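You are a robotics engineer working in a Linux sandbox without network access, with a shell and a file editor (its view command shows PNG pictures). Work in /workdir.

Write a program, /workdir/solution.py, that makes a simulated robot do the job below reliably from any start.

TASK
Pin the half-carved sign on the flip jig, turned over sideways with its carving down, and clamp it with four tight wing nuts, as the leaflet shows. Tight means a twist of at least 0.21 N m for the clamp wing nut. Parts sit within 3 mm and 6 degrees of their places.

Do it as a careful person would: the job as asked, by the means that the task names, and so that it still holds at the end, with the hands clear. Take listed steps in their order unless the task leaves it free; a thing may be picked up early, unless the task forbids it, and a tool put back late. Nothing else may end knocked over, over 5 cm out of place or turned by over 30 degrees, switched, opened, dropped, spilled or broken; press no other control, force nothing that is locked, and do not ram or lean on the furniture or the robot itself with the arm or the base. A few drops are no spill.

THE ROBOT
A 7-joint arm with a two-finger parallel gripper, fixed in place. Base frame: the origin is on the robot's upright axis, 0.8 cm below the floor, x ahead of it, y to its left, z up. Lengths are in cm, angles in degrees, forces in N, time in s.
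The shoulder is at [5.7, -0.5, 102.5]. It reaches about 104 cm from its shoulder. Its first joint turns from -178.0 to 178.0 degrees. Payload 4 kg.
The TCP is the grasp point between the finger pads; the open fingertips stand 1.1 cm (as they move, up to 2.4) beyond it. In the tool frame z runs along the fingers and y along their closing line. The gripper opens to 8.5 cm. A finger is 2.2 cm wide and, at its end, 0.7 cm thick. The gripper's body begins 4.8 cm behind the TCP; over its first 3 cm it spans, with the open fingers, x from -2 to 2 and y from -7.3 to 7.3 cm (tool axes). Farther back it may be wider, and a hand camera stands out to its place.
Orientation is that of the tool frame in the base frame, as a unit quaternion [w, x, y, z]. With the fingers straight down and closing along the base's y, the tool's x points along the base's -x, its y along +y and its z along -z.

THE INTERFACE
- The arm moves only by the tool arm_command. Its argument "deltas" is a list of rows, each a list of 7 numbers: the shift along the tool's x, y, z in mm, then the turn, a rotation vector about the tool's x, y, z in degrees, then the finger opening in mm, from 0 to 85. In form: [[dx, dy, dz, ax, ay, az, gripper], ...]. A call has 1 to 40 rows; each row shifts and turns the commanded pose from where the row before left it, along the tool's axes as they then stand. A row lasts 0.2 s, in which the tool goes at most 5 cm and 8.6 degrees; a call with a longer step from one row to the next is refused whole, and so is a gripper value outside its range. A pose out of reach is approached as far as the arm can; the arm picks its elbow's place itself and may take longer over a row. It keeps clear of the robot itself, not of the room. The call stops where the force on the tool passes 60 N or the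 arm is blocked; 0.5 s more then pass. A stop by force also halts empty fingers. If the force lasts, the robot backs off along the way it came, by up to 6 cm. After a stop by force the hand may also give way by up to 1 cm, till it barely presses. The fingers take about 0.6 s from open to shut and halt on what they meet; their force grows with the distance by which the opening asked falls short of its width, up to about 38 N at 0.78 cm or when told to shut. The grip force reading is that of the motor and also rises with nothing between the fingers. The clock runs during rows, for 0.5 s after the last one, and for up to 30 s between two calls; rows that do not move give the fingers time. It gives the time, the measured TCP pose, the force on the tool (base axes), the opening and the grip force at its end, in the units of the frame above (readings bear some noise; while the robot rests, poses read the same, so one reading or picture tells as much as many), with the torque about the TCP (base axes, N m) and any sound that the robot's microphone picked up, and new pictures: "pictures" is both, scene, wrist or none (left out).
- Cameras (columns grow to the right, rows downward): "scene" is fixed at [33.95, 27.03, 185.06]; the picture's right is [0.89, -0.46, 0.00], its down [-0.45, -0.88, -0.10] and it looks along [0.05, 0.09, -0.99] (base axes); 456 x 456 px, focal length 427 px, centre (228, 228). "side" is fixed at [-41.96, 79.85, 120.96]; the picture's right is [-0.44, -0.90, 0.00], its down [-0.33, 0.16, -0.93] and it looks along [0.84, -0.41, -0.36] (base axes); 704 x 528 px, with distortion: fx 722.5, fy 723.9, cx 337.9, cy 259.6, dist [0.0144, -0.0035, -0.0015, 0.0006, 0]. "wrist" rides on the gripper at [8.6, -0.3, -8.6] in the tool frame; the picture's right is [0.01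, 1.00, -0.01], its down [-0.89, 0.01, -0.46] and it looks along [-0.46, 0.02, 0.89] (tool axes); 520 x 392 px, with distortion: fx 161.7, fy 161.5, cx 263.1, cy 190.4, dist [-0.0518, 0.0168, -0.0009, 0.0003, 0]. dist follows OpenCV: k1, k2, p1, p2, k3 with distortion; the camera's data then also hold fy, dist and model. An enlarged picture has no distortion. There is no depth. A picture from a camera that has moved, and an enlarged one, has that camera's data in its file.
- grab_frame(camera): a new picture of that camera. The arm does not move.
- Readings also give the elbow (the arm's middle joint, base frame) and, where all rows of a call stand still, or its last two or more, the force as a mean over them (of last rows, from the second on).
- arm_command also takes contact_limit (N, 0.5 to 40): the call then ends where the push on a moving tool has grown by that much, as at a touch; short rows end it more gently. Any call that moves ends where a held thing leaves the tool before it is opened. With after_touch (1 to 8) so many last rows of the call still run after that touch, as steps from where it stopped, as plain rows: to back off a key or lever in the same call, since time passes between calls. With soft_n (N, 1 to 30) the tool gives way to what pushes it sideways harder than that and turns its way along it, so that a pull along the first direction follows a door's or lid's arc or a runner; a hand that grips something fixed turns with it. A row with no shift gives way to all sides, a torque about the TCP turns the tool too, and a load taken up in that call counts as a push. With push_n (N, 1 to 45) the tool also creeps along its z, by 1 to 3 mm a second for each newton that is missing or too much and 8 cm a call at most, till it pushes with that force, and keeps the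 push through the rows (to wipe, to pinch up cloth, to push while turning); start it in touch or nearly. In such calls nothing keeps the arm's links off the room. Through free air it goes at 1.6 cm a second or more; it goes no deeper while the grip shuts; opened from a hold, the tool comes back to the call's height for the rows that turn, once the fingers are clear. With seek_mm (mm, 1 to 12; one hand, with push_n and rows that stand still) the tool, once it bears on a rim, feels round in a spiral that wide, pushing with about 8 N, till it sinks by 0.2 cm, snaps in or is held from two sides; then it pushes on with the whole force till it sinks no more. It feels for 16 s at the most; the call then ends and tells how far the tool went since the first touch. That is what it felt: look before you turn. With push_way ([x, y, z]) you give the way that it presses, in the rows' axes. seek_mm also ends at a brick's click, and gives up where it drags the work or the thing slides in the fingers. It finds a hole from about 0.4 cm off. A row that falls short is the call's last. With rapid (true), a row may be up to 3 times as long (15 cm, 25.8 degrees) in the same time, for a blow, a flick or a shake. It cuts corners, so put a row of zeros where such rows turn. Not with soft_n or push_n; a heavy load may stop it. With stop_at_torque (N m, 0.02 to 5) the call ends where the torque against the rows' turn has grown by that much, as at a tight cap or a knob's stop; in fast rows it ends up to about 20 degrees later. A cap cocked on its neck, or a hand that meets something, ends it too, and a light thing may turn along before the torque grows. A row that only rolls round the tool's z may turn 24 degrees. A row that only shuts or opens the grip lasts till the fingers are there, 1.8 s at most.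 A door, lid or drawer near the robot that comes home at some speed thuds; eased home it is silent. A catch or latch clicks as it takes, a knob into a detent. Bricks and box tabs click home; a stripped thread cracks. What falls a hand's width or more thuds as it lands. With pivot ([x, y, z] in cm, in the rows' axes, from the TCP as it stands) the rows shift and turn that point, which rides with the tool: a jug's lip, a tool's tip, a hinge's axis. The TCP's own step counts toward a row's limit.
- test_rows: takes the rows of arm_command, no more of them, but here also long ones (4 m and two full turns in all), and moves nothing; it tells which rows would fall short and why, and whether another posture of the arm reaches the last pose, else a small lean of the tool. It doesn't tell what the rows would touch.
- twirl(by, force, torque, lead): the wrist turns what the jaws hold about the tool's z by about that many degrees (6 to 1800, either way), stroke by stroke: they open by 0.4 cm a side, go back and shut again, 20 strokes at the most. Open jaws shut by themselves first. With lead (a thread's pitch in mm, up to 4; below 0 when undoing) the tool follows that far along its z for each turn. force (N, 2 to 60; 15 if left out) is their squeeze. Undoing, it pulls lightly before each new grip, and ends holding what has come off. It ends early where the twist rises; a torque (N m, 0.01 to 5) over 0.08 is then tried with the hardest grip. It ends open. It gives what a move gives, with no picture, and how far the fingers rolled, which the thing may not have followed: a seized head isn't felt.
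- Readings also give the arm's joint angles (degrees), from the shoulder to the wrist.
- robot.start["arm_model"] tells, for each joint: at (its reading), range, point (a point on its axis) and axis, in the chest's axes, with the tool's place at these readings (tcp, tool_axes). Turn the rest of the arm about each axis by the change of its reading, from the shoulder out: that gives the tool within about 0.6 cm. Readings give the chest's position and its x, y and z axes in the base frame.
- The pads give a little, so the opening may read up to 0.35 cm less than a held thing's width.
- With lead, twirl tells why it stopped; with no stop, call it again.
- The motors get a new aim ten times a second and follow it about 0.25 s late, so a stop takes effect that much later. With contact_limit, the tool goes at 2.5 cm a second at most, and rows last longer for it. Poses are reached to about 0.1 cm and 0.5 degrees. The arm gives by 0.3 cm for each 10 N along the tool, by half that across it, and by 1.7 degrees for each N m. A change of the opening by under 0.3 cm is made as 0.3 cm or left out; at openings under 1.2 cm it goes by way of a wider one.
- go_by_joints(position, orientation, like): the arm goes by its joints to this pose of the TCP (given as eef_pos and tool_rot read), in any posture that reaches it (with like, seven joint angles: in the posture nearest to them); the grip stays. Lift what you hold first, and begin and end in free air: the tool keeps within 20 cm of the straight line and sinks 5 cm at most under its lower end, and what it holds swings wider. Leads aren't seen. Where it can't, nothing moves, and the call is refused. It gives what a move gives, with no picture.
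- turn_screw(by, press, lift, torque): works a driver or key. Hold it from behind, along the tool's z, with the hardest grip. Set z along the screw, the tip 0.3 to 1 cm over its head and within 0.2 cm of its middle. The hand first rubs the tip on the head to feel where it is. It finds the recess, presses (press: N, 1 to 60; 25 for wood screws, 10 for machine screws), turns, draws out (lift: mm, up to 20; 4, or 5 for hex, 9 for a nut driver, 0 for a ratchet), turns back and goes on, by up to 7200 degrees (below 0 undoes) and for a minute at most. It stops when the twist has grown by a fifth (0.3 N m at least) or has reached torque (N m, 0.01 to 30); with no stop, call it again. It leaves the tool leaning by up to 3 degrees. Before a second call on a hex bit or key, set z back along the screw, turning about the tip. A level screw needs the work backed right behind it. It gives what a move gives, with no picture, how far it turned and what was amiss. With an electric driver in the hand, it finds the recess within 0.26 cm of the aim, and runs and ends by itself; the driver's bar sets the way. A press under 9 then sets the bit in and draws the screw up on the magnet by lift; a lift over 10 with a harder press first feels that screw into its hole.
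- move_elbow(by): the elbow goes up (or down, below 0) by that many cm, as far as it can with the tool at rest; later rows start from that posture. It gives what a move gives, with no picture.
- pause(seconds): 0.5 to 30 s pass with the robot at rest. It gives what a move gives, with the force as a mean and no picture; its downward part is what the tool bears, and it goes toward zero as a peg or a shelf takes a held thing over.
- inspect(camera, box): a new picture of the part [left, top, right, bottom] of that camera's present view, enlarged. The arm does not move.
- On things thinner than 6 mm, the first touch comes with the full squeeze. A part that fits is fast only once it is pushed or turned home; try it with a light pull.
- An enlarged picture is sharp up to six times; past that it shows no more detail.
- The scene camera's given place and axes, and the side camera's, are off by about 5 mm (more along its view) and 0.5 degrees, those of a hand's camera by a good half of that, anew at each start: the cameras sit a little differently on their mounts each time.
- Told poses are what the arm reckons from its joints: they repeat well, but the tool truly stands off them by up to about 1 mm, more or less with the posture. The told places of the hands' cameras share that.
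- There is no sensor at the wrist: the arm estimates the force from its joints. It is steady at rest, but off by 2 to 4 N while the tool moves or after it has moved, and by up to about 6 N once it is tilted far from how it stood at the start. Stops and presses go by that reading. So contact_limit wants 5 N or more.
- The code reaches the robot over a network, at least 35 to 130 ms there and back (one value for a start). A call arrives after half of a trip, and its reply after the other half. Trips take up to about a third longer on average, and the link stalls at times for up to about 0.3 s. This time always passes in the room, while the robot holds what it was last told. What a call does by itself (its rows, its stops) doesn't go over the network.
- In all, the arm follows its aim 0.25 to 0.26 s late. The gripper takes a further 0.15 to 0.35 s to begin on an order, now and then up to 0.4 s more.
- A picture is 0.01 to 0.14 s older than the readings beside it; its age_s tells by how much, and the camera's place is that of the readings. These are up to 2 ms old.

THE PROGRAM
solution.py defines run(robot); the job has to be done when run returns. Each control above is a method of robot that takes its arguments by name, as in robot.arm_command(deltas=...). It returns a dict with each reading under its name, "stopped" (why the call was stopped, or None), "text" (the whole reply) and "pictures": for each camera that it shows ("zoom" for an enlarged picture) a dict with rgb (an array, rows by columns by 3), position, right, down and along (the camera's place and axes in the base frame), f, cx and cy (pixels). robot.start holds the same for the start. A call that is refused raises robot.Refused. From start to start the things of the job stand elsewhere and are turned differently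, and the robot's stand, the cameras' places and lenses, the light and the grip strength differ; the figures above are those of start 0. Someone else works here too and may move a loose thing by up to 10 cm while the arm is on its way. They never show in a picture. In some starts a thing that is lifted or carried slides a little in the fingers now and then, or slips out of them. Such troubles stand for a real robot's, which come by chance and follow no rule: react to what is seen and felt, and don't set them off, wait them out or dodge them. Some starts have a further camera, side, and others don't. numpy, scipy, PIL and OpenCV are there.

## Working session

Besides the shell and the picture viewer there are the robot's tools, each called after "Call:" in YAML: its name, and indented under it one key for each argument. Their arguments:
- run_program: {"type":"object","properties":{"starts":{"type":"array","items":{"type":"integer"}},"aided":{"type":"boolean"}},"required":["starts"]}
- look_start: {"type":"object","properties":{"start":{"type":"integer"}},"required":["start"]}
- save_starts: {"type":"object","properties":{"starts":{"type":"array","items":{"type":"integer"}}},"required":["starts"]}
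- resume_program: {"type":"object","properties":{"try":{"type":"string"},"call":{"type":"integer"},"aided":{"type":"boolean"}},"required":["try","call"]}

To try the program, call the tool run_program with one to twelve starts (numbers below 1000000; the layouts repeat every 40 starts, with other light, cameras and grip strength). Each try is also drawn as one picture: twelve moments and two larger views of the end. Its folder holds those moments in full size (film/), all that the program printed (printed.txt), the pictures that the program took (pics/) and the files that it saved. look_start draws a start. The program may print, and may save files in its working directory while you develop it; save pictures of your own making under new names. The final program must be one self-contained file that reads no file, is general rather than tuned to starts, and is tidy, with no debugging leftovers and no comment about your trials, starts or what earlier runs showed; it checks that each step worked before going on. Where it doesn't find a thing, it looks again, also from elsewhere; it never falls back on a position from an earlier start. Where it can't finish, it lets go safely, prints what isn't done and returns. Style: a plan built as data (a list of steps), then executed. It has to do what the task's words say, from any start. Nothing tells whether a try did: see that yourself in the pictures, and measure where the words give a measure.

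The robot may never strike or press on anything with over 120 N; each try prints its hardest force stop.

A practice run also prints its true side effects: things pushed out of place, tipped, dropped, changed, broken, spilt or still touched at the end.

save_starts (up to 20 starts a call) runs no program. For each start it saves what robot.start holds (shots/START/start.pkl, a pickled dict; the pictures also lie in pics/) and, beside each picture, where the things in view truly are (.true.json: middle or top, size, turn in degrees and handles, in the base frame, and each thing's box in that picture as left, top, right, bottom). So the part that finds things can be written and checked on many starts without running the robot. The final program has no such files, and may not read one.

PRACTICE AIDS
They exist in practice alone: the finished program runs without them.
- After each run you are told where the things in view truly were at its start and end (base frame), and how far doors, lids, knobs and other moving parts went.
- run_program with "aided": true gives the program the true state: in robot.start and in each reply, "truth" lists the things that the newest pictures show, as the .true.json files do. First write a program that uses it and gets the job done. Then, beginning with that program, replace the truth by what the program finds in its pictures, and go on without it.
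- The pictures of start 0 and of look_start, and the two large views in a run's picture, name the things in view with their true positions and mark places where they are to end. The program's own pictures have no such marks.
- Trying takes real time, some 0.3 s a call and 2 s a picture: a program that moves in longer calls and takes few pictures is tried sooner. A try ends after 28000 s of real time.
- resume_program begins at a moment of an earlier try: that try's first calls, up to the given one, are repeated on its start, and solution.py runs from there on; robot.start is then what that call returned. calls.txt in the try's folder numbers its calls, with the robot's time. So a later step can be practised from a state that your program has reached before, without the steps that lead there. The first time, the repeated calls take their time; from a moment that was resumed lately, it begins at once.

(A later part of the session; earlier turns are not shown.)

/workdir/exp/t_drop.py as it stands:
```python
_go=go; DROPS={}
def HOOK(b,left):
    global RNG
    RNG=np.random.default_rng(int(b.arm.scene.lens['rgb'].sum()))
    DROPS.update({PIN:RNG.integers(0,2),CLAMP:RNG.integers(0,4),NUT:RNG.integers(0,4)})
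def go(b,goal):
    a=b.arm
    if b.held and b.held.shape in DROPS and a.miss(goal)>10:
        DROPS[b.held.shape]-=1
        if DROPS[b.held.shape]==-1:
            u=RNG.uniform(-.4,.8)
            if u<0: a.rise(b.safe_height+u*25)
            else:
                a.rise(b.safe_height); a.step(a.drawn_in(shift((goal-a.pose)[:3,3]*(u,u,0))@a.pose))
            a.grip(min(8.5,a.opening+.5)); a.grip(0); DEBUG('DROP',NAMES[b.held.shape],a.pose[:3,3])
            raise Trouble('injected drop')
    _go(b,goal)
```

View /workdir/view/m.png

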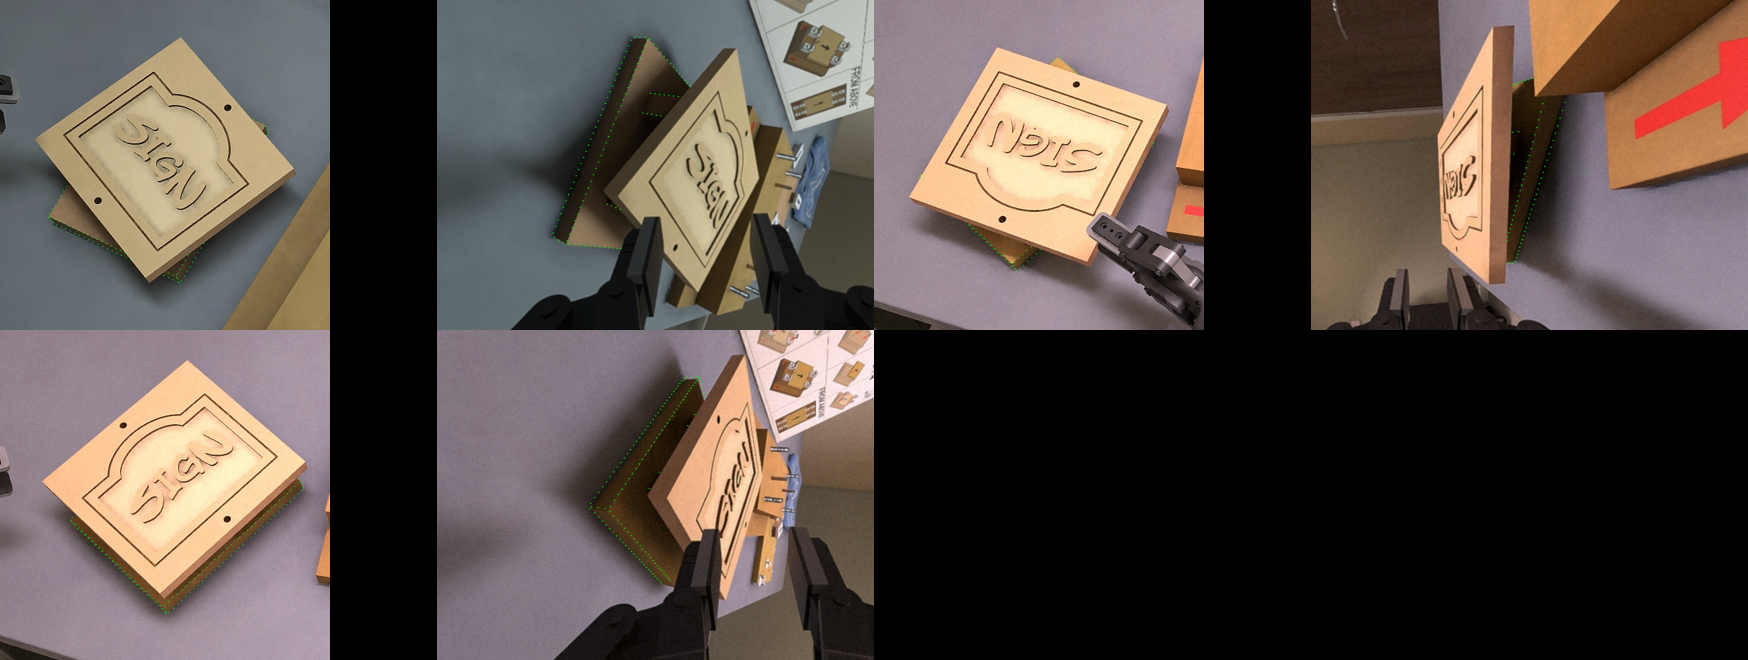

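```bash
cd /workdir && wc -l src/*.py exp/devbase.py exp/t_drop.py && cat src/00_head.py src/10_geometry.py src/20_models.py
```

```text
    22 src/00_head.py
   212 src/10_geometry.py
    96 src/20_models.py
   241 src/30_vision.py
   252 src/40_arm.py
   313 src/50_bench.py
   336 src/60_parts.py
    85 src/65_pins.py
   300 src/70_sign.py
    71 src/75_clamps.py
   156 src/80_nuts.py
    60 src/90_plan.py
    81 exp/devbase.py
    17 exp/t_drop.py
  2242 total
"""Pin a half-carved sign on its flip jig, carving down, and clamp it with four wing nuts.

Every thing of the job has a small solid model. Things are found, and each step is checked, by
fitting the edges of these models to the pictures; the same models keep the hand clear of the
things. Lengths are in cm, angles in degrees, and a pose is a 4 x 4 matrix in the base frame.
"""
from collections import namedtuple
from copy import copy
from functools import lru_cache
from itertools import islice, product

import cv2
import numpy as np
from scipy.linalg import block_diag
from scipy.spatial import ConvexHull
from scipy.spatial.transform import Rotation


class Trouble(Exception):
    """A step did not come out as it should."""


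# ---------------------------------------------------------------- geometry

X, Y, Z = np.eye(3)
norm = np.linalg.norm
inv = np.linalg.inv


def unit(v):
    return v / (norm(v, axis=-1, keepdims=True) + 1e-12)


def wrap(angle, period=360):
    return (angle + period / 2) % period - period / 2


def heading(v):
    return np.degrees(np.arctan2(v[1], v[0]))


def toward(angle):
    return np.array([np.cos(np.radians(angle)), np.sin(np.radians(angle)), 0.0])


def angle_between(a, b):
    return np.degrees(np.arctan2(norm(np.cross(a, b)), a @ b))


def frame(rotation, origin):
    pose = np.eye(4)
    pose[:3, :3], pose[:3, 3] = rotation, origin
    return pose


def shift(v):
    return frame(np.eye(3), v)


def turn(axis, angle, about=(0, 0, 0)):
    rotation = cv2.Rodrigues(unit(np.asarray(axis, float)) * np.radians(angle))[0]
    return frame(rotation, about - rotation @ about)


def swing(a, b, about=(0, 0, 0)):
    """The shortest turn that takes direction a to direction b."""
    return turn(np.cross(a, b), angle_between(a, b), about)


def turn_vector(a, b):
    """The turn from pose a to pose b in the axes of a, in degrees."""
    return Rotation.from_matrix(a[:3, :3].T @ b[:3, :3]).as_rotvec(degrees=True)


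def between(a, b, share):
    """The pose that lies this share of the way from pose a to pose b."""
    spin = turn_vector(a, b)
    return shift(share * (b[:3, 3] - a[:3, 3])) @ a @ turn(spin, share * norm(spin))


def apply(pose, points):
    return np.asarray(points) @ pose[:3, :3].T + pose[:3, 3]


def standing(origin, yaw):
    return shift(origin) @ turn(Z, yaw)


def box(xs, ys, zs):
    return np.array(list(product(xs, ys, zs)), float)


def both(half):
    return -half, half


def arc(radius, centre, start=0, stop=360, steps=24):
    return np.array([centre + radius * toward(a) for a in np.linspace(start, stop, steps + 1)])


def lathe(profile, x=0.0, y=0.0, steps=24):
    """The corners of a round solid with this profile of (radius, height) pairs."""
    return np.vstack([arc(r, (x, y, z), steps=steps)[:-1] for r, z in profile])


def closed(points):
    return np.vstack([points, points[:1]])


def spaced(a, b, step):
    """Evenly spaced points on the line from a to b."""
    count = max(1, round(norm(b - a) / step))
    return a + np.outer((np.arange(count) + 0.5) / count, b - a)


class Shape:
    """Convex solids, and lines drawn on their faces as (points, face normal)."""

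    def __init__(self, solids, lines=(), step=0.3):
        hulls = [ConvexHull(solid) for solid in solids]
        self.solids = [hull.points[hull.vertices] for hull in hulls]
        self.planes = [np.unique(hull.equations.round(6), axis=0) for hull in hulls]
        self.corners = np.vstack(self.solids)
        self.middle = (self.corners.min(0) + self.corners.max(0)) / 2
        self.radius = norm(self.corners - self.middle, axis=1).max()
        rows = []
        for k, hull in enumerate(hulls):
            normals = hull.equations[:, :3]
            own = np.vstack([
                self.edge(*hull.points[np.intersect1d(hull.simplices[i], hull.simplices[j])],
                          normals[i], normals[j], step)
                for i, near in enumerate(hull.neighbors) for j in near
                if i < j and normals[i] @ normals[j] < 0.9999])
            rows.append(own[self.distance(own[:, :3], skip=k) > 0.005])
        for points, normal in lines:
            rows += [self.edge(a, b, normal, normal, step) for a, b in zip(points, points[1:])]
        self.points, self.tangents, self.left, self.right, share = np.split(np.vstack(rows), [3, 6, 9, 12], 1)
        self.share = share[:, 0]
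        flatness = np.sum(self.left * self.right, axis=1)
        self.drawn = flatness > 0.9999
        self.sharp = self.drawn | (flatness < 0.7)

    @staticmethod
    def edge(a, b, left, right, step):
        """Samples of an edge: point, tangent, the normals on its two sides, share of the length."""
        points = spaced(a, b, step)
        rest = np.r_[unit(b - a), left, right, np.sqrt(norm(b - a) / len(points) / step)]
        return np.hstack([points, np.tile(rest, (len(points), 1))])

    def distance(self, points, skip=None):
        nearest = np.full(len(points), np.inf)
        for k, planes in enumerate(self.planes):
            if k != skip:
                nearest = np.minimum(nearest, (points @ planes[:, :3].T + planes[:, 3]).max(axis=1))
        return nearest

    def hides(self, points, eye):
        """Which of the points lie behind a solid, as seen from the eye."""
        hidden = np.zeros(len(points), bool)
        for planes in self.planes:
            outside = points @ planes[:, :3].T + planes[:, 3] + 0.01
            rate = planes[:, :3] @ eye + planes[:, 3] + 0.01 - outside + 1e-12
            crossing = -outside / rate
            enter = np.where(rate < 0, crossing, 0).max(axis=1, initial=0)
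            hidden |= enter < np.where(rate > 0, crossing, 1).min(axis=1, initial=1)
        return hidden

    def seen_from(self, eye):
        """The numbers of the edge samples that show from the eye."""
        sight = eye - self.points
        left, right = np.sum(sight * self.left, axis=1) > 0, np.sum(sight * self.right, axis=1) > 0
        facing = np.flatnonzero((left ^ right) | (left & self.sharp))
        return facing[~self.hides(self.points[facing], eye)]


class Thing:
    """A shape at a pose and a scale, with a score of how well the pictures bear that out."""

    def __init__(self, shape, pose, scale=1.0):
        self.shape, self.pose, self.scale, self.score = shape, pose, scale, 0.0

    def at(self, pose):
        return Thing(self.shape, pose, self.scale)

    @property
    def origin(self):
        return self.pose[:3, 3]

    @property
    def middle(self):
        return self.to_base(self.shape.middle)

    @property
    def corners(self):
        return self.to_base(self.shape.corners)

    @property
    def radius(self):
        return self.shape.radius * self.scale

    @property
    def tilt(self):
        return angle_between(self.pose[:3, 2], Z)

    def to_base(self, points):
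        return apply(self.pose, np.asarray(points) * self.scale)

    def to_own(self, points):
        return (points - self.origin) @ self.pose[:3, :3] / self.scale

    def place(self, point):
        """The pose with this thing's axes at one of its points."""
        return frame(self.pose[:3, :3], self.to_base(point))

    def distance(self, points):
        return self.shape.distance(self.to_own(points)) * self.scale

    def hides(self, points, eye):
        hidden = np.zeros(len(points), bool)
        near = norm(np.cross(unit(points - eye), self.middle - eye), axis=1) < self.radius
        if near.any():
            hidden[near] = self.shape.hides(self.to_own(points[near]), self.to_own(eye))
        return hidden

    def seen_from(self, eye, screens=()):
        chosen = self.shape.seen_from(self.to_own(eye))
        for screen in screens:
            chosen = chosen[~screen.hides(self.to_base(self.shape.points[chosen]), eye)]
        return chosen

    def edges(self, chosen):
        return self.to_base(self.shape.points[chosen]), self.shape.tangents[chosen] @ self.pose[:3, :3].T


# ---------------------------------------------------------------- models, at scale 1

JIG_HEIGHT, RISER_HEIGHT, RISER_HALF_WIDTH = 5.66, 3.66, 5.6
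STUD_HEIGHT = 2.73
STUDS = [(3.8, 10.0), (-3.8, -10.0), (-3.8, 10.0), (3.8, -10.0)]
HOLES = [(0.0, 6.6), (0.0, -6.6)]
ARROWS = np.array([(x, -10.2, -RISER_HEIGHT) for x in (-8.2, -7.75, 7.75, 8.2)])
SIGN_HALF = np.array([8.0, 7.5, 0.6])
PIN_LENGTH, PIN_DEPTH = 4.0, 1.4
CLAMP_HALF_WIDTH, CLAMP_HALF_LENGTH, CLAMP_STEP, CLAMP_HEIGHT = 1.475, 3.29, 1.24, 1.95
NUT_WING, NUT_HEIGHT = 1.44, 1.28
PITCH = 0.125
BOARD_HEIGHT = 1.7
BOARD_HOLES, BOARD_HOLE_DEPTH = [(4.5, -10.5), (-4.5, -10.5)], 1.2
STAND_HEIGHT = 5.7
PAD_HALF_WIDTH = 1.1

JIG = Shape(
    [box(both(10), both(14), (-JIG_HEIGHT, -RISER_HEIGHT)), box(both(RISER_HALF_WIDTH), both(13.6), (-RISER_HEIGHT, 0))]
    + [lathe([(0.385, 0), (0.385, STUD_HEIGHT - 0.08), (0.315, STUD_HEIGHT)], x, y, 12) for x, y in STUDS],
    [(arc(0.3, (x, y, 0)), Z) for x, y in HOLES], step=0.5)

SIGN = Shape(
    [box(*map(both, SIGN_HALF))],
    [(arc(0.3, (x, y, side * 0.6), steps=16), side * Z) for x, y in HOLES for side in (1, -1)]
    + [(closed(np.vstack([arc(5.62, (0, -0.1, 0.6), 45, 135, 12), box([-6.8], (3.87, -5.45), [0.6]),
                          box([6.8], (-5.45, 3.87), [0.6])])), Z)]
    + [(np.array([(side * x, y, -0.6) for x, y in ((0, 3), (1.5, 0.35), (0.48, 0.35), (0.48, -3), (0, -3))]), -Z)
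       for side in (1, -1)], step=0.3)

PIN = Shape([lathe([(0.225, 0), (0.295, 0.2), (0.295, PIN_LENGTH - 0.2), (0.225, PIN_LENGTH)], steps=16)], step=0.1)

CLAMP = Shape(
    [box(both(CLAMP_HALF_WIDTH), both(CLAMP_HALF_LENGTH), (CLAMP_STEP, CLAMP_HEIGHT)),
     box(both(CLAMP_HALF_WIDTH), (-2.79, 2.46), (0, CLAMP_STEP))],
    [(closed(np.vstack([arc(0.44, (0, 1.69, z), 0, 180, 8), arc(0.44, (0, -1.69, z), 180, 360, 8)])), normal)
     for z, normal in ((CLAMP_HEIGHT, Z), (0, -Z))], step=0.17)

NUT = Shape(
    [lathe([(1.395, 0), (1.395, 0.16), (0.74, 0.4)]), lathe([(0.72, 0.35), (0.57, 1.15)], steps=20)]
    + [[(side * x, y, z) for y in both(0.19) for x, z in
        ((0.5, 0.3), (1.3, 0.15), (NUT_WING, 0.85), (NUT_WING, 1.1), (1.21, 1.25), (0.88, NUT_HEIGHT), (0.5, 1.0))]
       for side in (1, -1)],
    [(arc(0.39, (0, 0, 1.15), steps=16), Z), (arc(0.39, (0, 0, 0), steps=16), -Z)], step=0.14)

BOARD = Shape([box(both(10), both(13.5), (-BOARD_HEIGHT, 0))], step=0.6)

LEAFLET = Shape([[(x, y + back, z) for x in both(21) for y, z in ((0, 0.2), (15.4, 26.5)) for back in (0, 0.1)]], step=1.0)


def stand_shape(height, width=1.0, length=1.0):
    """The board with the two battens on which the sign lies."""
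    solids = [box(both(6.5), both(8.5), (0, 0.31))] + [box(both(4.5), (3.1 * end, 4.9 * end), (0.31, 1)) for end in (1, -1)]
    return Shape([solid * (width, length, height) for solid in solids], step=0.5)


def fingertip(opening):
    """How far the fingertips stand beyond the TCP."""
    return np.sqrt(5.75 ** 2 - (opening / 2 - 0.55) ** 2) - 3.3


def finger_solids(opening):
    """The pad, its backing and the links of each finger, in the tool frame."""
    inner, tip = opening / 2, fingertip(opening)
    knuckle, back = 6.1 + 0.135 * opening, -6.3 - 0.27 * opening
    outline = [(inner, tip - 3.8), (inner + 2.1, tip - 4.3), (inner + 2.5 + 0.06 * opening, tip - 4.8),
               (knuckle, back + 0.3), (knuckle, back - 0.4), (4.2, -9), (0, -9), (0, -4.8)]
    finger = [box(both(PAD_HALF_WIDTH), (inner, inner + 0.7), (tip - 3.75, tip)),
              box(both(0.75), (inner + 0.7, inner + 1.3), (tip - 4.2, tip - 0.55)),
              np.array([(x, y, z) for y, z in outline for x in both(1.45 if y > inner + 2 else 1.95)])]
    return [solid * (1, side, 1) for solid in finger for side in (1, -1)]


@lru_cache(maxsize=None)
def hand_shape(opening):
    """The gripper with its cameras and the wrist."""
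    body = [lathe([(4.0, -9.3), (4.0, -25)], steps=10), lathe([(4.0, -25), (5.6, -29), (5.6, -35)], steps=8),
            box((-4.8, 11.8), both(2.2), (-12.8, -7.8)), box((3, 8.4), both(4.7), (-18, -14))]
    return Shape(finger_solids(opening) + body, step=1.5)


@lru_cache(maxsize=None)
def fingers_shape(opening):
    return Shape(finger_solids(opening), step=1.5)


def pads_shape(opening):
    """The two finger pads in detail, as a mark for the hand camera."""
    tip, inner = fingertip(opening), opening / 2
    corner = arc(0.55, (PAD_HALF_WIDTH - 0.55, tip - 0.55, 0), 0, 90, 5)[:, :2]
    outline = [(side * x, z) for x, z in (*corner, (PAD_HALF_WIDTH, tip - 3.75)) for side in (1, -1)]
    return Shape([[(x, side * y, z) for x, z in outline for y in (inner, inner + 0.65)] for side in (1, -1)],
                 [(box([PAD_HALF_WIDTH], [side * (inner + 0.15)], (tip - 3.75, tip - 0.55)), X) for side in (1, -1)],
                 step=0.15)
```

```bash
cd /workdir && cat src/30_vision.py src/40_arm.py
```

```text
# ---------------------------------------------------------------- pictures and model fitting

class Camera:
    """A camera, with the correction of its told pose and the doubt about that pose."""

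    def __init__(self, name, picture, doubt):
        self.name, self.lens, self.doubt, self.fix = name, picture, doubt, np.eye(4)

    def window(self, pose, points):
        """The box round these points in the camera's whole picture, shaped like that picture."""
        lens = self.lens
        size = np.array(lens["rgb"].shape[1::-1], float)
        seen = apply(inv(pose @ self.fix), points)
        flat = np.clip(seen[:, :2] / np.maximum(seen[:, 2:], 1), -2, 2)
        square = np.sum(flat ** 2, axis=1, keepdims=True)
        k1, k2 = lens.get("dist", (0, 0))[:2]
        pixels = np.clip(lens["f"] * flat * (1 + k1 * square + k2 * square ** 2) + (lens["cx"], lens["cy"]), 0, size)
        half = size * np.clip((np.ptp(pixels, axis=0) / size).max(), 1 / 6, 0.98) / 2
        middle = np.clip((pixels.min(0) + pixels.max(0)) / 2, half, size - half)
        return [round(float(v)) for v in (*(middle - half), *(middle + half))]


def told_pose(picture):
    axes = np.column_stack([picture["right"], picture["down"], picture["along"]])
    return frame(Rotation.from_matrix(axes).as_matrix(), picture["position"])


def sample(image, pixels):
    pixels = pixels.astype(np.float32)
    return cv2.remap(image, pixels[..., 0], pixels[..., 1], cv2.INTER_LINEAR, borderMode=cv2.BORDER_REPLICATE)


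def edge_strength(slope):
    """How surely a slope of log colour per pixel is an edge, from 0 to 1."""
    return np.clip((slope - 0.008) / 0.03, 0, 1) * (0.7 + 0.3 * np.minimum(slope / 0.2, 1))


class View:
    """A picture without distortion; screens are things that may hide others in it."""

    def __init__(self, camera, picture, screens=()):
        self.camera, self.told, self.screens = camera, told_pose(picture), list(screens)
        self.focal, self.centre = picture["f"], np.array([picture["cx"], picture["cy"]]) - 0.5
        self.tone = cv2.GaussianBlur(np.log(picture["rgb"].astype(np.float32) + 25), (0, 0), 0.8)
        self.size = np.array(self.tone.shape[1::-1])
        light = np.exp(self.tone[::3])
        self.grain = np.median(norm(light[:, 2:] - light[:, :-2], axis=2)) / 2

    @property
    def pose(self):
        return self.told @ self.camera.fix

    @property
    def eye(self):
        return self.pose[:3, 3]

    def project(self, points):
        seen = apply(inv(self.pose), points)
        return self.focal * seen[..., :2] / np.maximum(seen[..., 2:], 0.5) + self.centre

    def shows(self, points):
        pixels = self.project(points)
        return np.all((pixels > 3) & (pixels < self.size - 4), axis=-1)

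    def colours(self, points):
        return sample(self.tone, self.project(points)[None])[0]

    def at_height(self, points, height):
        """Where the lines of sight through these points pass that height."""
        return self.eye + (points - self.eye) * (height - self.eye[2]) / (points[..., 2:] - self.eye[2])

    def visible(self, thing, screened=True):
        chosen = thing.seen_from(self.eye, self.screens if screened else ())
        return chosen[self.shows(thing.edges(chosen)[0])]

    def find_edges(self, points, tangents, reach):
        """For each model edge point: its normal in the picture, and the offset along that normal
        and the strength of the likeliest picture edge within about reach cm of it."""
        pixels = self.project(points)
        along = unit(self.project(points + 0.01 * tangents) - pixels)
        normals = along[:, ::-1] * (1, -1)
        spread = max(1.2, reach * self.focal / np.median(norm(points - self.eye, axis=1)))
        steps = np.arange(-int(2 * spread) - 3, int(2 * spread) + 4)
        line = pixels[:, None] + steps[:, None] * normals[:, None]
        strips = [sample(self.tone, line + aside * along[:, None]) for aside in (-1.5, 0, 1.5)]
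        light = np.exp(sum(strips) / 3)
        rise = norm(light[:, 2:] - light[:, :-2], axis=2) / 2
        slope = (rise - self.grain) / light[:, 1:-1].mean(axis=2) - norm(strips[2] - strips[0], axis=2)[:, 1:-1] / 3
        before, here, after = rise[:, :-2], rise[:, 1:-1], rise[:, 2:]
        strength = edge_strength(slope[:, 1:-1]) * ((here >= before) & (here > after))
        offset = steps[2:-2] + np.clip((after - before) / (2 * (2 * here - before - after) + 1e-6), -0.5, 0.5)
        best = np.arange(len(points)), np.argmax(strength * np.exp(-0.5 * (offset / spread) ** 2), axis=1)
        return normals, offset[best], strength[best], spread

    def support(self, thing, reach=0.04, only=None):
        """The length of the thing's edges that the picture confirms, and the length that should show."""
        share = thing.shape.share * (1 if only is None else only)
        chosen, least = self.visible(thing), share[self.visible(thing, screened=False)].sum() / 2
        if len(chosen) == 0:
            return 0.0, least
        _, offset, strength, spread = self.find_edges(*thing.edges(chosen), reach)
        return share[chosen] @ (strength * np.exp(-0.5 * (offset / spread) ** 2)), max(share[chosen].sum(), least)


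def slack(across=0.0, up=0.0, tilt=0.0, yaw=0.0, size=0.0, axes=np.eye(4)):
    """How far a fit may take a pose: shifts along and turns about these axes, and a change of scale."""
    room = np.diag([*np.broadcast_to(across, 2), up, *np.radians([*np.broadcast_to(tilt, 2), yaw]), size])
    return block_diag(axes[:3, :3], axes[:3, :3], 1) @ room


def nudge(step):
    return frame(cv2.Rodrigues(step[3:6])[0], step[:3])


def adjust(sightings, loose, reach):
    """Fit model edges to pictures. Sightings are (thing, view) pairs; loose gives the slack of
    each thing or camera that may change; reach is how far off the edges may be at first."""
    column = {item: 7 * k for k, item in enumerate(loose)}
    room = block_diag(*loose.values())
    total = np.zeros(len(room))
    for count, width in enumerate([*np.geomspace(reach, 0.03, 7), 0.02, 0.02]):
        if count % 3 == 0:
            visible = [view.visible(thing) for thing, view in sightings]
        matrix, vector = np.eye(len(room)), -total
        for (thing, view), chosen in zip(sightings, visible):
            if len(chosen) < 4:
                continue
            points, tangents = thing.edges(chosen)
            normals, offset, strength, spread = view.find_edges(points, tangents, width)
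            seen = apply(inv(view.pose), points)
            pull = np.column_stack([normals, -np.sum(normals * seen[:, :2], axis=1) / seen[:, 2]])
            pull *= view.focal / seen[:, 2:]
            rows = np.zeros((len(points), len(room)))
            if thing in column:
                push, lever = pull @ view.pose[:3, :3].T, points - thing.origin
                rows[:, column[thing]:][:, :7] = np.column_stack([push, np.cross(lever, push), np.sum(lever * push, 1)])
            if view.camera in column:
                rows[:, column[view.camera]:][:, :6] = -np.column_stack([pull, np.cross(seen, pull)])
            rows = rows @ room
            weight = strength / (1 + (1.5 * offset / spread) ** 2) ** 2 * min(1.0, 150 / len(points))
            matrix = matrix + rows.T @ (rows * weight[:, None])
            vector = vector + rows.T @ (weight * offset)
        change = np.linalg.solve(matrix, vector)
        total = total + change
        for item, k in column.items():
            step = (room @ change)[k:k + 7]
            if isinstance(item, Camera):
                item.fix = item.fix @ nudge(step)
            else:
                item.pose = shift(item.origin) @ nudge(step) @ shift(-item.origin) @ item.pose
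                item.scale *= 1 + step[6]


def rate(thing, views, only=None):
    """The share of the thing's visible edges, or of only some of them, that the views confirm."""
    found, expected = np.sum([view.support(thing, only=only) for view in views], axis=0)
    return found / (expected + 3)


def fit(thing, views, room, reach):
    """A copy of the thing, fitted to the views and rated."""
    fitted = thing.at(thing.pose)
    adjust([(fitted, view) for view in views], {fitted: room}, reach)
    fitted.score = rate(fitted, views)
    return fitted


def best_of(things):
    return max(things, key=lambda thing: thing.score)


def fit_around(thing, views, room, span):
    """Like fit, for a thing that may be up to span from its place."""
    offsets = [0 * Z] + [0.65 * span * toward(angle) for angle in range(0, 360, 60)]
    best = best_of(fit(thing.at(shift(offset) @ thing.pose), views, room, 0.45 * span) for offset in offsets)
    return best_of([best, fit_around(best, views, room, span / 2)]) if span > 0.7 else best


class Chart:
    """A view redrawn on a level plane, for searching it for a thing's outline."""

    DIRECTIONS = 12

    def __init__(self, view, middle, half, cell):
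        self.view, self.middle, self.cell, self.count = view, middle, cell, int(half / cell)
        steps = np.arange(-self.count, self.count + 1) * cell
        self.points = middle + steps[None, :, None] * X + steps[:, None, None] * Y
        blur = 0.35 * cell * view.focal / norm(middle - view.eye)
        self.tone = sample(cv2.GaussianBlur(view.tone, (0, 0), blur), view.project(self.points))
        self.shown = view.shows(self.points)
        gx, gy = (cv2.Sobel(self.tone, -1, *order, scale=1 / 8) for order in ((1, 0), (0, 1)))
        across = [norm(gx * way[1] - gy * way[0], axis=2).astype(np.float32)
                  for way in map(toward, np.arange(self.DIRECTIONS) * 180 / self.DIRECTIONS)]
        self.layers = []
        for k, slope in enumerate(across):
            clean = edge_strength((slope - 2.5 * across[k - self.DIRECTIONS // 2]) / 2) * self.shown
            self.layers.append(cv2.GaussianBlur(clean, (0, 0), 0.7))

    def flatten(self, points):
        """Chart cells (column, row) at which these points show."""
        return (self.view.at_height(points, self.middle[2]) - self.middle)[:, :2] / self.cell + self.count

    def clear_of(self, things):
        """The cells that show something other than these things."""
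        clear = self.shown.astype(np.uint8)
        for thing in things:
            outline = cv2.convexHull(self.flatten(thing.corners).round().astype(np.int32))
            cv2.polylines(cv2.fillConvexPoly(clear, outline, 0), [outline], True, 0, 2)
        return clear.astype(bool)

    def peaks(self, values, blur, apart, floor=0.0):
        """The places where the values peak, highest first."""
        values = cv2.GaussianBlur(values.astype(np.float32), (0, 0), blur / self.cell)
        while values.max() > floor:
            u, v = cv2.minMaxLoc(values)[3]
            cv2.circle(values, (u, v), round(apart / self.cell), 0, -1)
            yield self.points[v, u]

    def slide(self, thing, span):
        """A copy of the thing, slid level by up to span to where its outline matches best."""
        chosen = thing.seen_from(self.view.eye)
        lengths = np.cumsum(thing.shape.share[chosen] ** 2)
        points, tangents = thing.edges(chosen[np.searchsorted(lengths, np.linspace(0, lengths[-1], 110)[:-1])])
        cells = self.flatten(points)
        layers = np.round(heading((self.flatten(points + 0.01 * tangents) - cells).T) * self.DIRECTIONS / 180)
        reach = int(span / self.cell)
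        total = np.zeros((2 * reach + 1,) * 2, np.float32)
        for (u, v), k in zip(np.round(cells).astype(int), layers.astype(int) % self.DIRECTIONS):
            if reach <= min(u, v) and max(u, v) <= 2 * self.count - reach:
                total += self.layers[k][v - reach:v + reach + 1, u - reach:u + reach + 1]
        _, peak, _, (u, v) = cv2.minMaxLoc(total)
        height = (self.view.eye[2] - points[:, 2].mean()) / (self.view.eye[2] - self.middle[2])
        found = thing.at(shift(np.array([u - reach, v - reach, 0]) * self.cell * height) @ thing.pose)
        found.score = peak / len(cells)
        return found

    def search(self, guesses, span, keep):
        """The best matches among the guesses, each slid to its best place."""
        return sorted((self.slide(guess, span) for guess in guesses), key=lambda thing: -thing.score)[:keep]


# ---------------------------------------------------------------- the arm

class Arm:
    """Moves the tool and takes pictures.

    Pose, joints and opening are the latest readings; aim is where the motors are taken to pull the tool.
    """

    MAST = np.array([-5.5, 17.0])  # the pole on the robot's own stand
    MAST_ANGLE = 112  # beyond this angle of its first joint the upper arm would meet that pole
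    YIELD = 0.02  # cm by which the tool yields away from the robot for each N that it pushes down

    def __init__(self, robot):
        self.robot = robot
        self.read(robot.start)
        self.aim, self.asked_opening = self.pose, min(self.opening, 8.5)
        model = robot.start["arm_model"]
        points, axes = np.array([*model["point"], model["tcp"]]), np.array(model["axis"])
        self.shoulder = robot.start["chest position"] + np.array([*points[0, :2], points[1, 2]])
        self.foot = self.shoulder[2] - 28.5
        self.upper, self.fore, self.hand = (abs((points[k + 1] - points[k - 1]) @ axes[k]) for k in (2, 4, 6))
        self.limits = np.array(model["range"])
        self.limits[0, 1] = self.MAST_ANGLE
        self.stretch, self.out_of_reach = self.upper + self.fore - 0.6, []
        pictures = robot.start["pictures"]
        self.scene = Camera("scene", pictures["scene"], slack(0.6, 1.2, 0.6, 0.6))
        self.wrist = Camera("wrist", pictures["wrist"], slack(0.4, 0.6, 0.4, 0.4))
        self.mount = inv(self.pose) @ told_pose(pictures["wrist"])

    def read(self, reply):
        w, x, y, z = reply["tool_rot"]
        self.pose = frame(Rotation.from_quat([x, y, z, w]).as_matrix(), reply["eef_pos"])
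        self.joints, self.opening = np.array(reply["joint angles"]), reply["width"]
        self.force, self.torque = np.array(reply.get("mean force", reply["ft_force"])), np.array(reply["ft_torque"])
        return reply["stopped"]

    def look(self, camera, points, margin=0.0, screens=()):
        """An enlarged picture of the space round these points."""
        on_hand = camera is self.wrist
        pose = self.pose @ self.mount if on_hand else told_pose(camera.lens)
        points = np.reshape(points, (-1, 1, 3)) + box(both(margin), both(margin), [0]) @ pose[:3, :3].T
        reply = self.robot.inspect(camera=camera.name, box=camera.window(pose, points.reshape(-1, 3)))
        hand = Thing((fingers_shape if on_hand else hand_shape)(round(self.opening, 1)), self.pose)
        return View(camera, reply["pictures"]["zoom"], [hand, *screens])

    def to_wrist(self, pose):
        """The line from the shoulder to the wrist with the tool at this pose."""
        return pose[:3, 3] - self.hand * pose[:3, 2] - self.shoulder

    def posture(self, pose):
        """Joint angles that reach the pose with the elbow high, and how awkward they are; or None."""
        line = self.to_wrist(pose)
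        length = norm(line)
        if length > self.stretch + 0.01 or norm(line[:2]) < 20:
            return None
        if any(norm((pose - bad)[:3, 3]) < 6 and norm(turn_vector(pose, bad)) < 12 for bad in self.out_of_reach):
            return None
        side = unit(np.cross(Z, line))
        along = (self.upper ** 2 - self.fore ** 2 + length ** 2) / (2 * length)
        out = np.sqrt(self.upper ** 2 - along ** 2) * np.cross(unit(line), side)
        for swivel in (0, 15, -15, 30, -30, 45, -45, 60, -60):
            elbow = along * unit(line) + apply(turn(line, swivel), out)
            upper, fore = unit(elbow), unit(line - elbow)
            hinge = unit(np.cross(upper, fore))
            first = min(self.ball_angles(np.column_stack([np.cross(hinge, upper), hinge, upper])),
                        key=lambda q: abs(q[2]))
            forearm = np.column_stack([np.cross(hinge, fore), hinge, fore])
            last = self.ball_angles(forearm.T @ pose[:3, :3] * (-1, -1, 1))[0]
            joints = np.array([*first, angle_between(upper, fore), *last]) * (1, 1, -1, 1, -1, 1, -1)
            room = np.minimum(joints - self.limits[:, 0], self.limits[:, 1] - joints).min()
            links = self.shoulder + np.vstack([spaced(elbow, line, 3), spaced(line, line + 20 * pose[:3, 2], 3)])
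            to_mast = norm(links[:, :2] - self.MAST, axis=1).min()
            if room > 3 and joints[5] > 12 and elbow[2] > -8 and to_mast > 9.5:
                cramped = max(0, 20 - room) + max(0, 25 - joints[5]) + 5 * max(0, 13 - to_mast)
                return joints, abs(swivel) / 20 + cramped / 10 + (joints[6] / 130) ** 2
        return None

    @staticmethod
    def ball_angles(r):
        """Both sets of turns about z, y and z that make up a rotation."""
        a, b, c = heading(r[:2, 2]), angle_between(r[:, 2], Z), heading((-r[2, 0], r[2, 1]))
        return [(a, b, c), (wrap(a + 180), -b, wrap(c + 180))]

    def leaned(self, pose, about, spare=0.0):
        """The pose, leaned about a point as little as brings it within reach."""
        axis = np.cross(about - self.shoulder, Z)
        for angle in np.arange(0, 60, 0.5):
            leaned = turn(axis, angle, about) @ pose
            if norm(self.to_wrist(leaned)) <= self.stretch - spare:
                break
        return leaned

    def drawn_in(self, pose, spare=0.0):
        """The pose, shifted level toward the robot if it is out of reach."""
        line = self.to_wrist(pose)
        excess = norm(line[:2]) - np.sqrt((self.stretch - spare) ** 2 - line[2] ** 2)
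        return shift(-max(excess, 0) * unit(line * (1, 1, 0))) @ pose

    def raised(self, pose, height):
        return self.drawn_in(shift(Z * max(0, height - pose[2, 3])) @ pose)

    def command(self, rows, **options):
        """Run rows of six numbers, or of seven with the opening in cm; tell why they stopped."""
        for first in range(0, len(rows), 40):
            deltas = []
            for row in rows[first:first + 40]:
                self.asked_opening = row[6] if len(row) > 6 else self.asked_opening
                self.aim = self.aim @ shift(row[:3]) @ turn(row[3:6], norm(row[3:6]))
                deltas.append((np.array([*row[:6], self.asked_opening]) * (10, 10, 10, 1, 1, 1, 10)).tolist())
            stopped = self.read(self.robot.arm_command(deltas=deltas, **options))
            self.aim = between(self.aim, self.pose, 0.35 if self.is_at(self.aim) and not stopped else 1)
            if stopped:
                return stopped
        return None

    def step(self, goal, stride=3.0, turning=7.0, via=(), **options):
        """Go straight toward a pose, by at most stride cm and turning degrees a row."""
        rows = []
        for start, end in zip([self.aim, *via], [*via, goal]):
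            way, spin = end[:3, 3] - start[:3, 3], turn_vector(start, end)
            count = int(max(norm(way) / stride, norm(spin) / turning)) + 1
            rows += [[*(way @ (start @ turn(spin, norm(spin) * k / count))[:3, :3] / count), *(spin / count)]
                     for k in range(count)]
        return self.command(rows, **options)

    def miss(self, goal):
        return norm(goal[:3, 3] - self.pose[:3, 3])

    def is_at(self, goal):
        return self.miss(goal) < 0.25 and norm(turn_vector(self.pose, goal)) < 1.2

    def try_move(self, goal, stride, turning, via):
        """Go straight toward a pose through free air; tell whether the tool got there."""
        for path in (via, (), ()):
            stopped = self.step(goal, stride, turning, path)
            if stopped:
                raise Trouble(f"the arm was stopped ({stopped})")
            if self.is_at(goal):
                return True
        return False

    def move(self, goal, stride=3.0, turning=7.0, via=()):
        if not self.try_move(goal, stride, turning, via):
            self.out_of_reach.append(goal)
            raise Trouble("the arm fell short of a pose")

    def settle(self, goal, marks):
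        """Creep to a pose until these points of the tool frame are closely in place, or something is in the way."""
        free = self.force
        for tolerance in np.linspace(0.05, 0.1, 10):
            self.step(goal, 0.5, 3.0)
            off = norm((apply(goal, marks) - apply(self.pose, marks)) * (1, 1, 0.5), axis=1).max()
            if off < tolerance or norm(self.force - free) > 8:
                return

    def feel(self, goal, limit=7, stride=0.4):
        """Go straight to a pose, but stop at a touch; tell whether there was one."""
        return bool(self.step(goal, stride, 2.0, contact_limit=limit))

    def reach(self, goal, stride=0.4):
        """Feel the way to a pose; tell whether the tool got there."""
        return any(not self.feel(goal, limit, stride) or self.miss(goal) < 0.25 for limit in (7, 5))

    @property
    def outward(self):
        return unit((self.pose[:3, 3] - self.shoulder) * (1, 1, 0))

    def steering(self, over, force):
        """Rows that keep the fingertips over their place in a pose while the push changes to a force."""
        tips, aside = fingertip(0) * Z, self.force * (1, 1, 0)
        way = apply(over, tips) - apply(self.pose, tips) + 0.015 * max(0, norm(aside) - 4) * unit(aside)
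        way -= self.YIELD * (force - self.force[2]) * self.outward
        return [[*(way * (0.5, 0.5, 0)) @ self.pose[:3, :3], 0, 0, 0]] * 2

    def press(self, force, over=None, seek=0):
        """Push down, keeping over a pose if one is given; on a rim, feel round for the hole within seek mm.
        Beyond the 45 N that can be asked, the push is slanted so that 45 N are its share along the slant."""
        share = min(1.0, 45 / force)
        way = -share * Z - np.sqrt(1 - share ** 2) * self.outward
        rows = [[0] * 6] * 3 if over is None else self.steering(over, force)
        self.command(rows + [[0] * 6] * 4, push_n=min(force, 45), push_way=(way @ self.pose[:3, :3]).tolist(),
                     **({"seek_mm": seek} if seek else {}))

    def press_down_to(self, goal, most=52):
        """Push ever harder until the tool has sunk to a pose, then ease off; tell how far it falls short."""
        for force in (10, 15, 21, 27, 33, 39, 45, 45, 48, 52, 52):
            there = self.pose[2, 3] < goal[2, 3] + 0.12
            self.press(force, goal)
            if there or force >= most:
                break
        for force in np.linspace(force, 3, int(force / 10) + 2)[1:]:
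            self.press(float(force), goal)
        return self.pose[2, 3] - goal[2, 3]

    def grip(self, opening, rows=1):
        """Bring the fingers to an opening, over so many rows."""
        openings = np.linspace(self.opening, opening, rows + 1)[1:].clip(0, 8.5)
        self.command([[0] * 6 + [width] for width in openings] + [[0] * 6])

    def rise(self, height):
        if self.pose[2, 3] < height - 0.5:
            self.step(self.raised(self.aim, height))

    def can_slide_to(self, goal, most_roll=120):
        """Whether a straight move gets to a pose in its good posture."""
        found = self.posture(goal)
        if found is None:
            return False
        change = np.abs(found[0] - self.joints)
        sweep = abs(wrap(heading(self.to_wrist(goal)) - heading(self.to_wrist(self.pose))))
        return self.joints[5] > 10 and sweep < 60 and change[2] < 55 and change[4] < 80 and change[6] < most_roll

    def slide_to(self, goal, joints):
        """Try a straight move to a pose with about these joint angles; tell whether the tool got there."""
        roll = self.joints[6] - joints[6]
        via = [self.aim @ turn(Z, share * (roll - 60 * np.sign(roll))) for share in (0.5, 1) if abs(roll) > 90]
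        return self.try_move(goal, 3.0, 8.0, via)

    def swing_to(self, goal, splits=2):
        """Go to a pose in free air, in a good posture."""
        found = self.posture(goal)
        if found is None:
            return self.move(goal)
        if self.can_slide_to(goal, 360) and self.slide_to(goal, found[0]):
            return None
        x, y, z, w = map(float, Rotation.from_matrix(goal[:3, :3]).as_quat())
        self.rise(goal[2, 3] + 5)
        try:
            self.read(self.robot.go_by_joints(position=self.raised(goal, goal[2, 3] + 5)[:3, 3].tolist(),
                                              orientation=[w, x, y, z], like=found[0].tolist()))
            self.aim = self.pose
        except self.robot.Refused:
            if splits:
                sweep = wrap(heading(self.to_wrist(goal)) - heading(self.to_wrist(self.pose)))
                halfway = turn(Z, sweep / 2, self.shoulder) @ between(self.pose, turn(Z, -sweep, self.shoulder) @ goal, 0.5)
                self.swing_to(self.drawn_in(halfway, 4), splits - 1)
                self.swing_to(goal, splits - 1)
        return self.move(goal)

    def travel(self, goal, height):
        """Go to a pose by way of a safe height."""
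        self.rise(height)
        self.swing_to(self.raised(goal, height))
        if not self.is_at(goal):
            self.move(goal)


def hand_down(origin, camera_side):
    """The tool pose with the fingers straight down and the hand camera toward this heading."""
    return standing(origin, camera_side) @ turn(X, 180)
```

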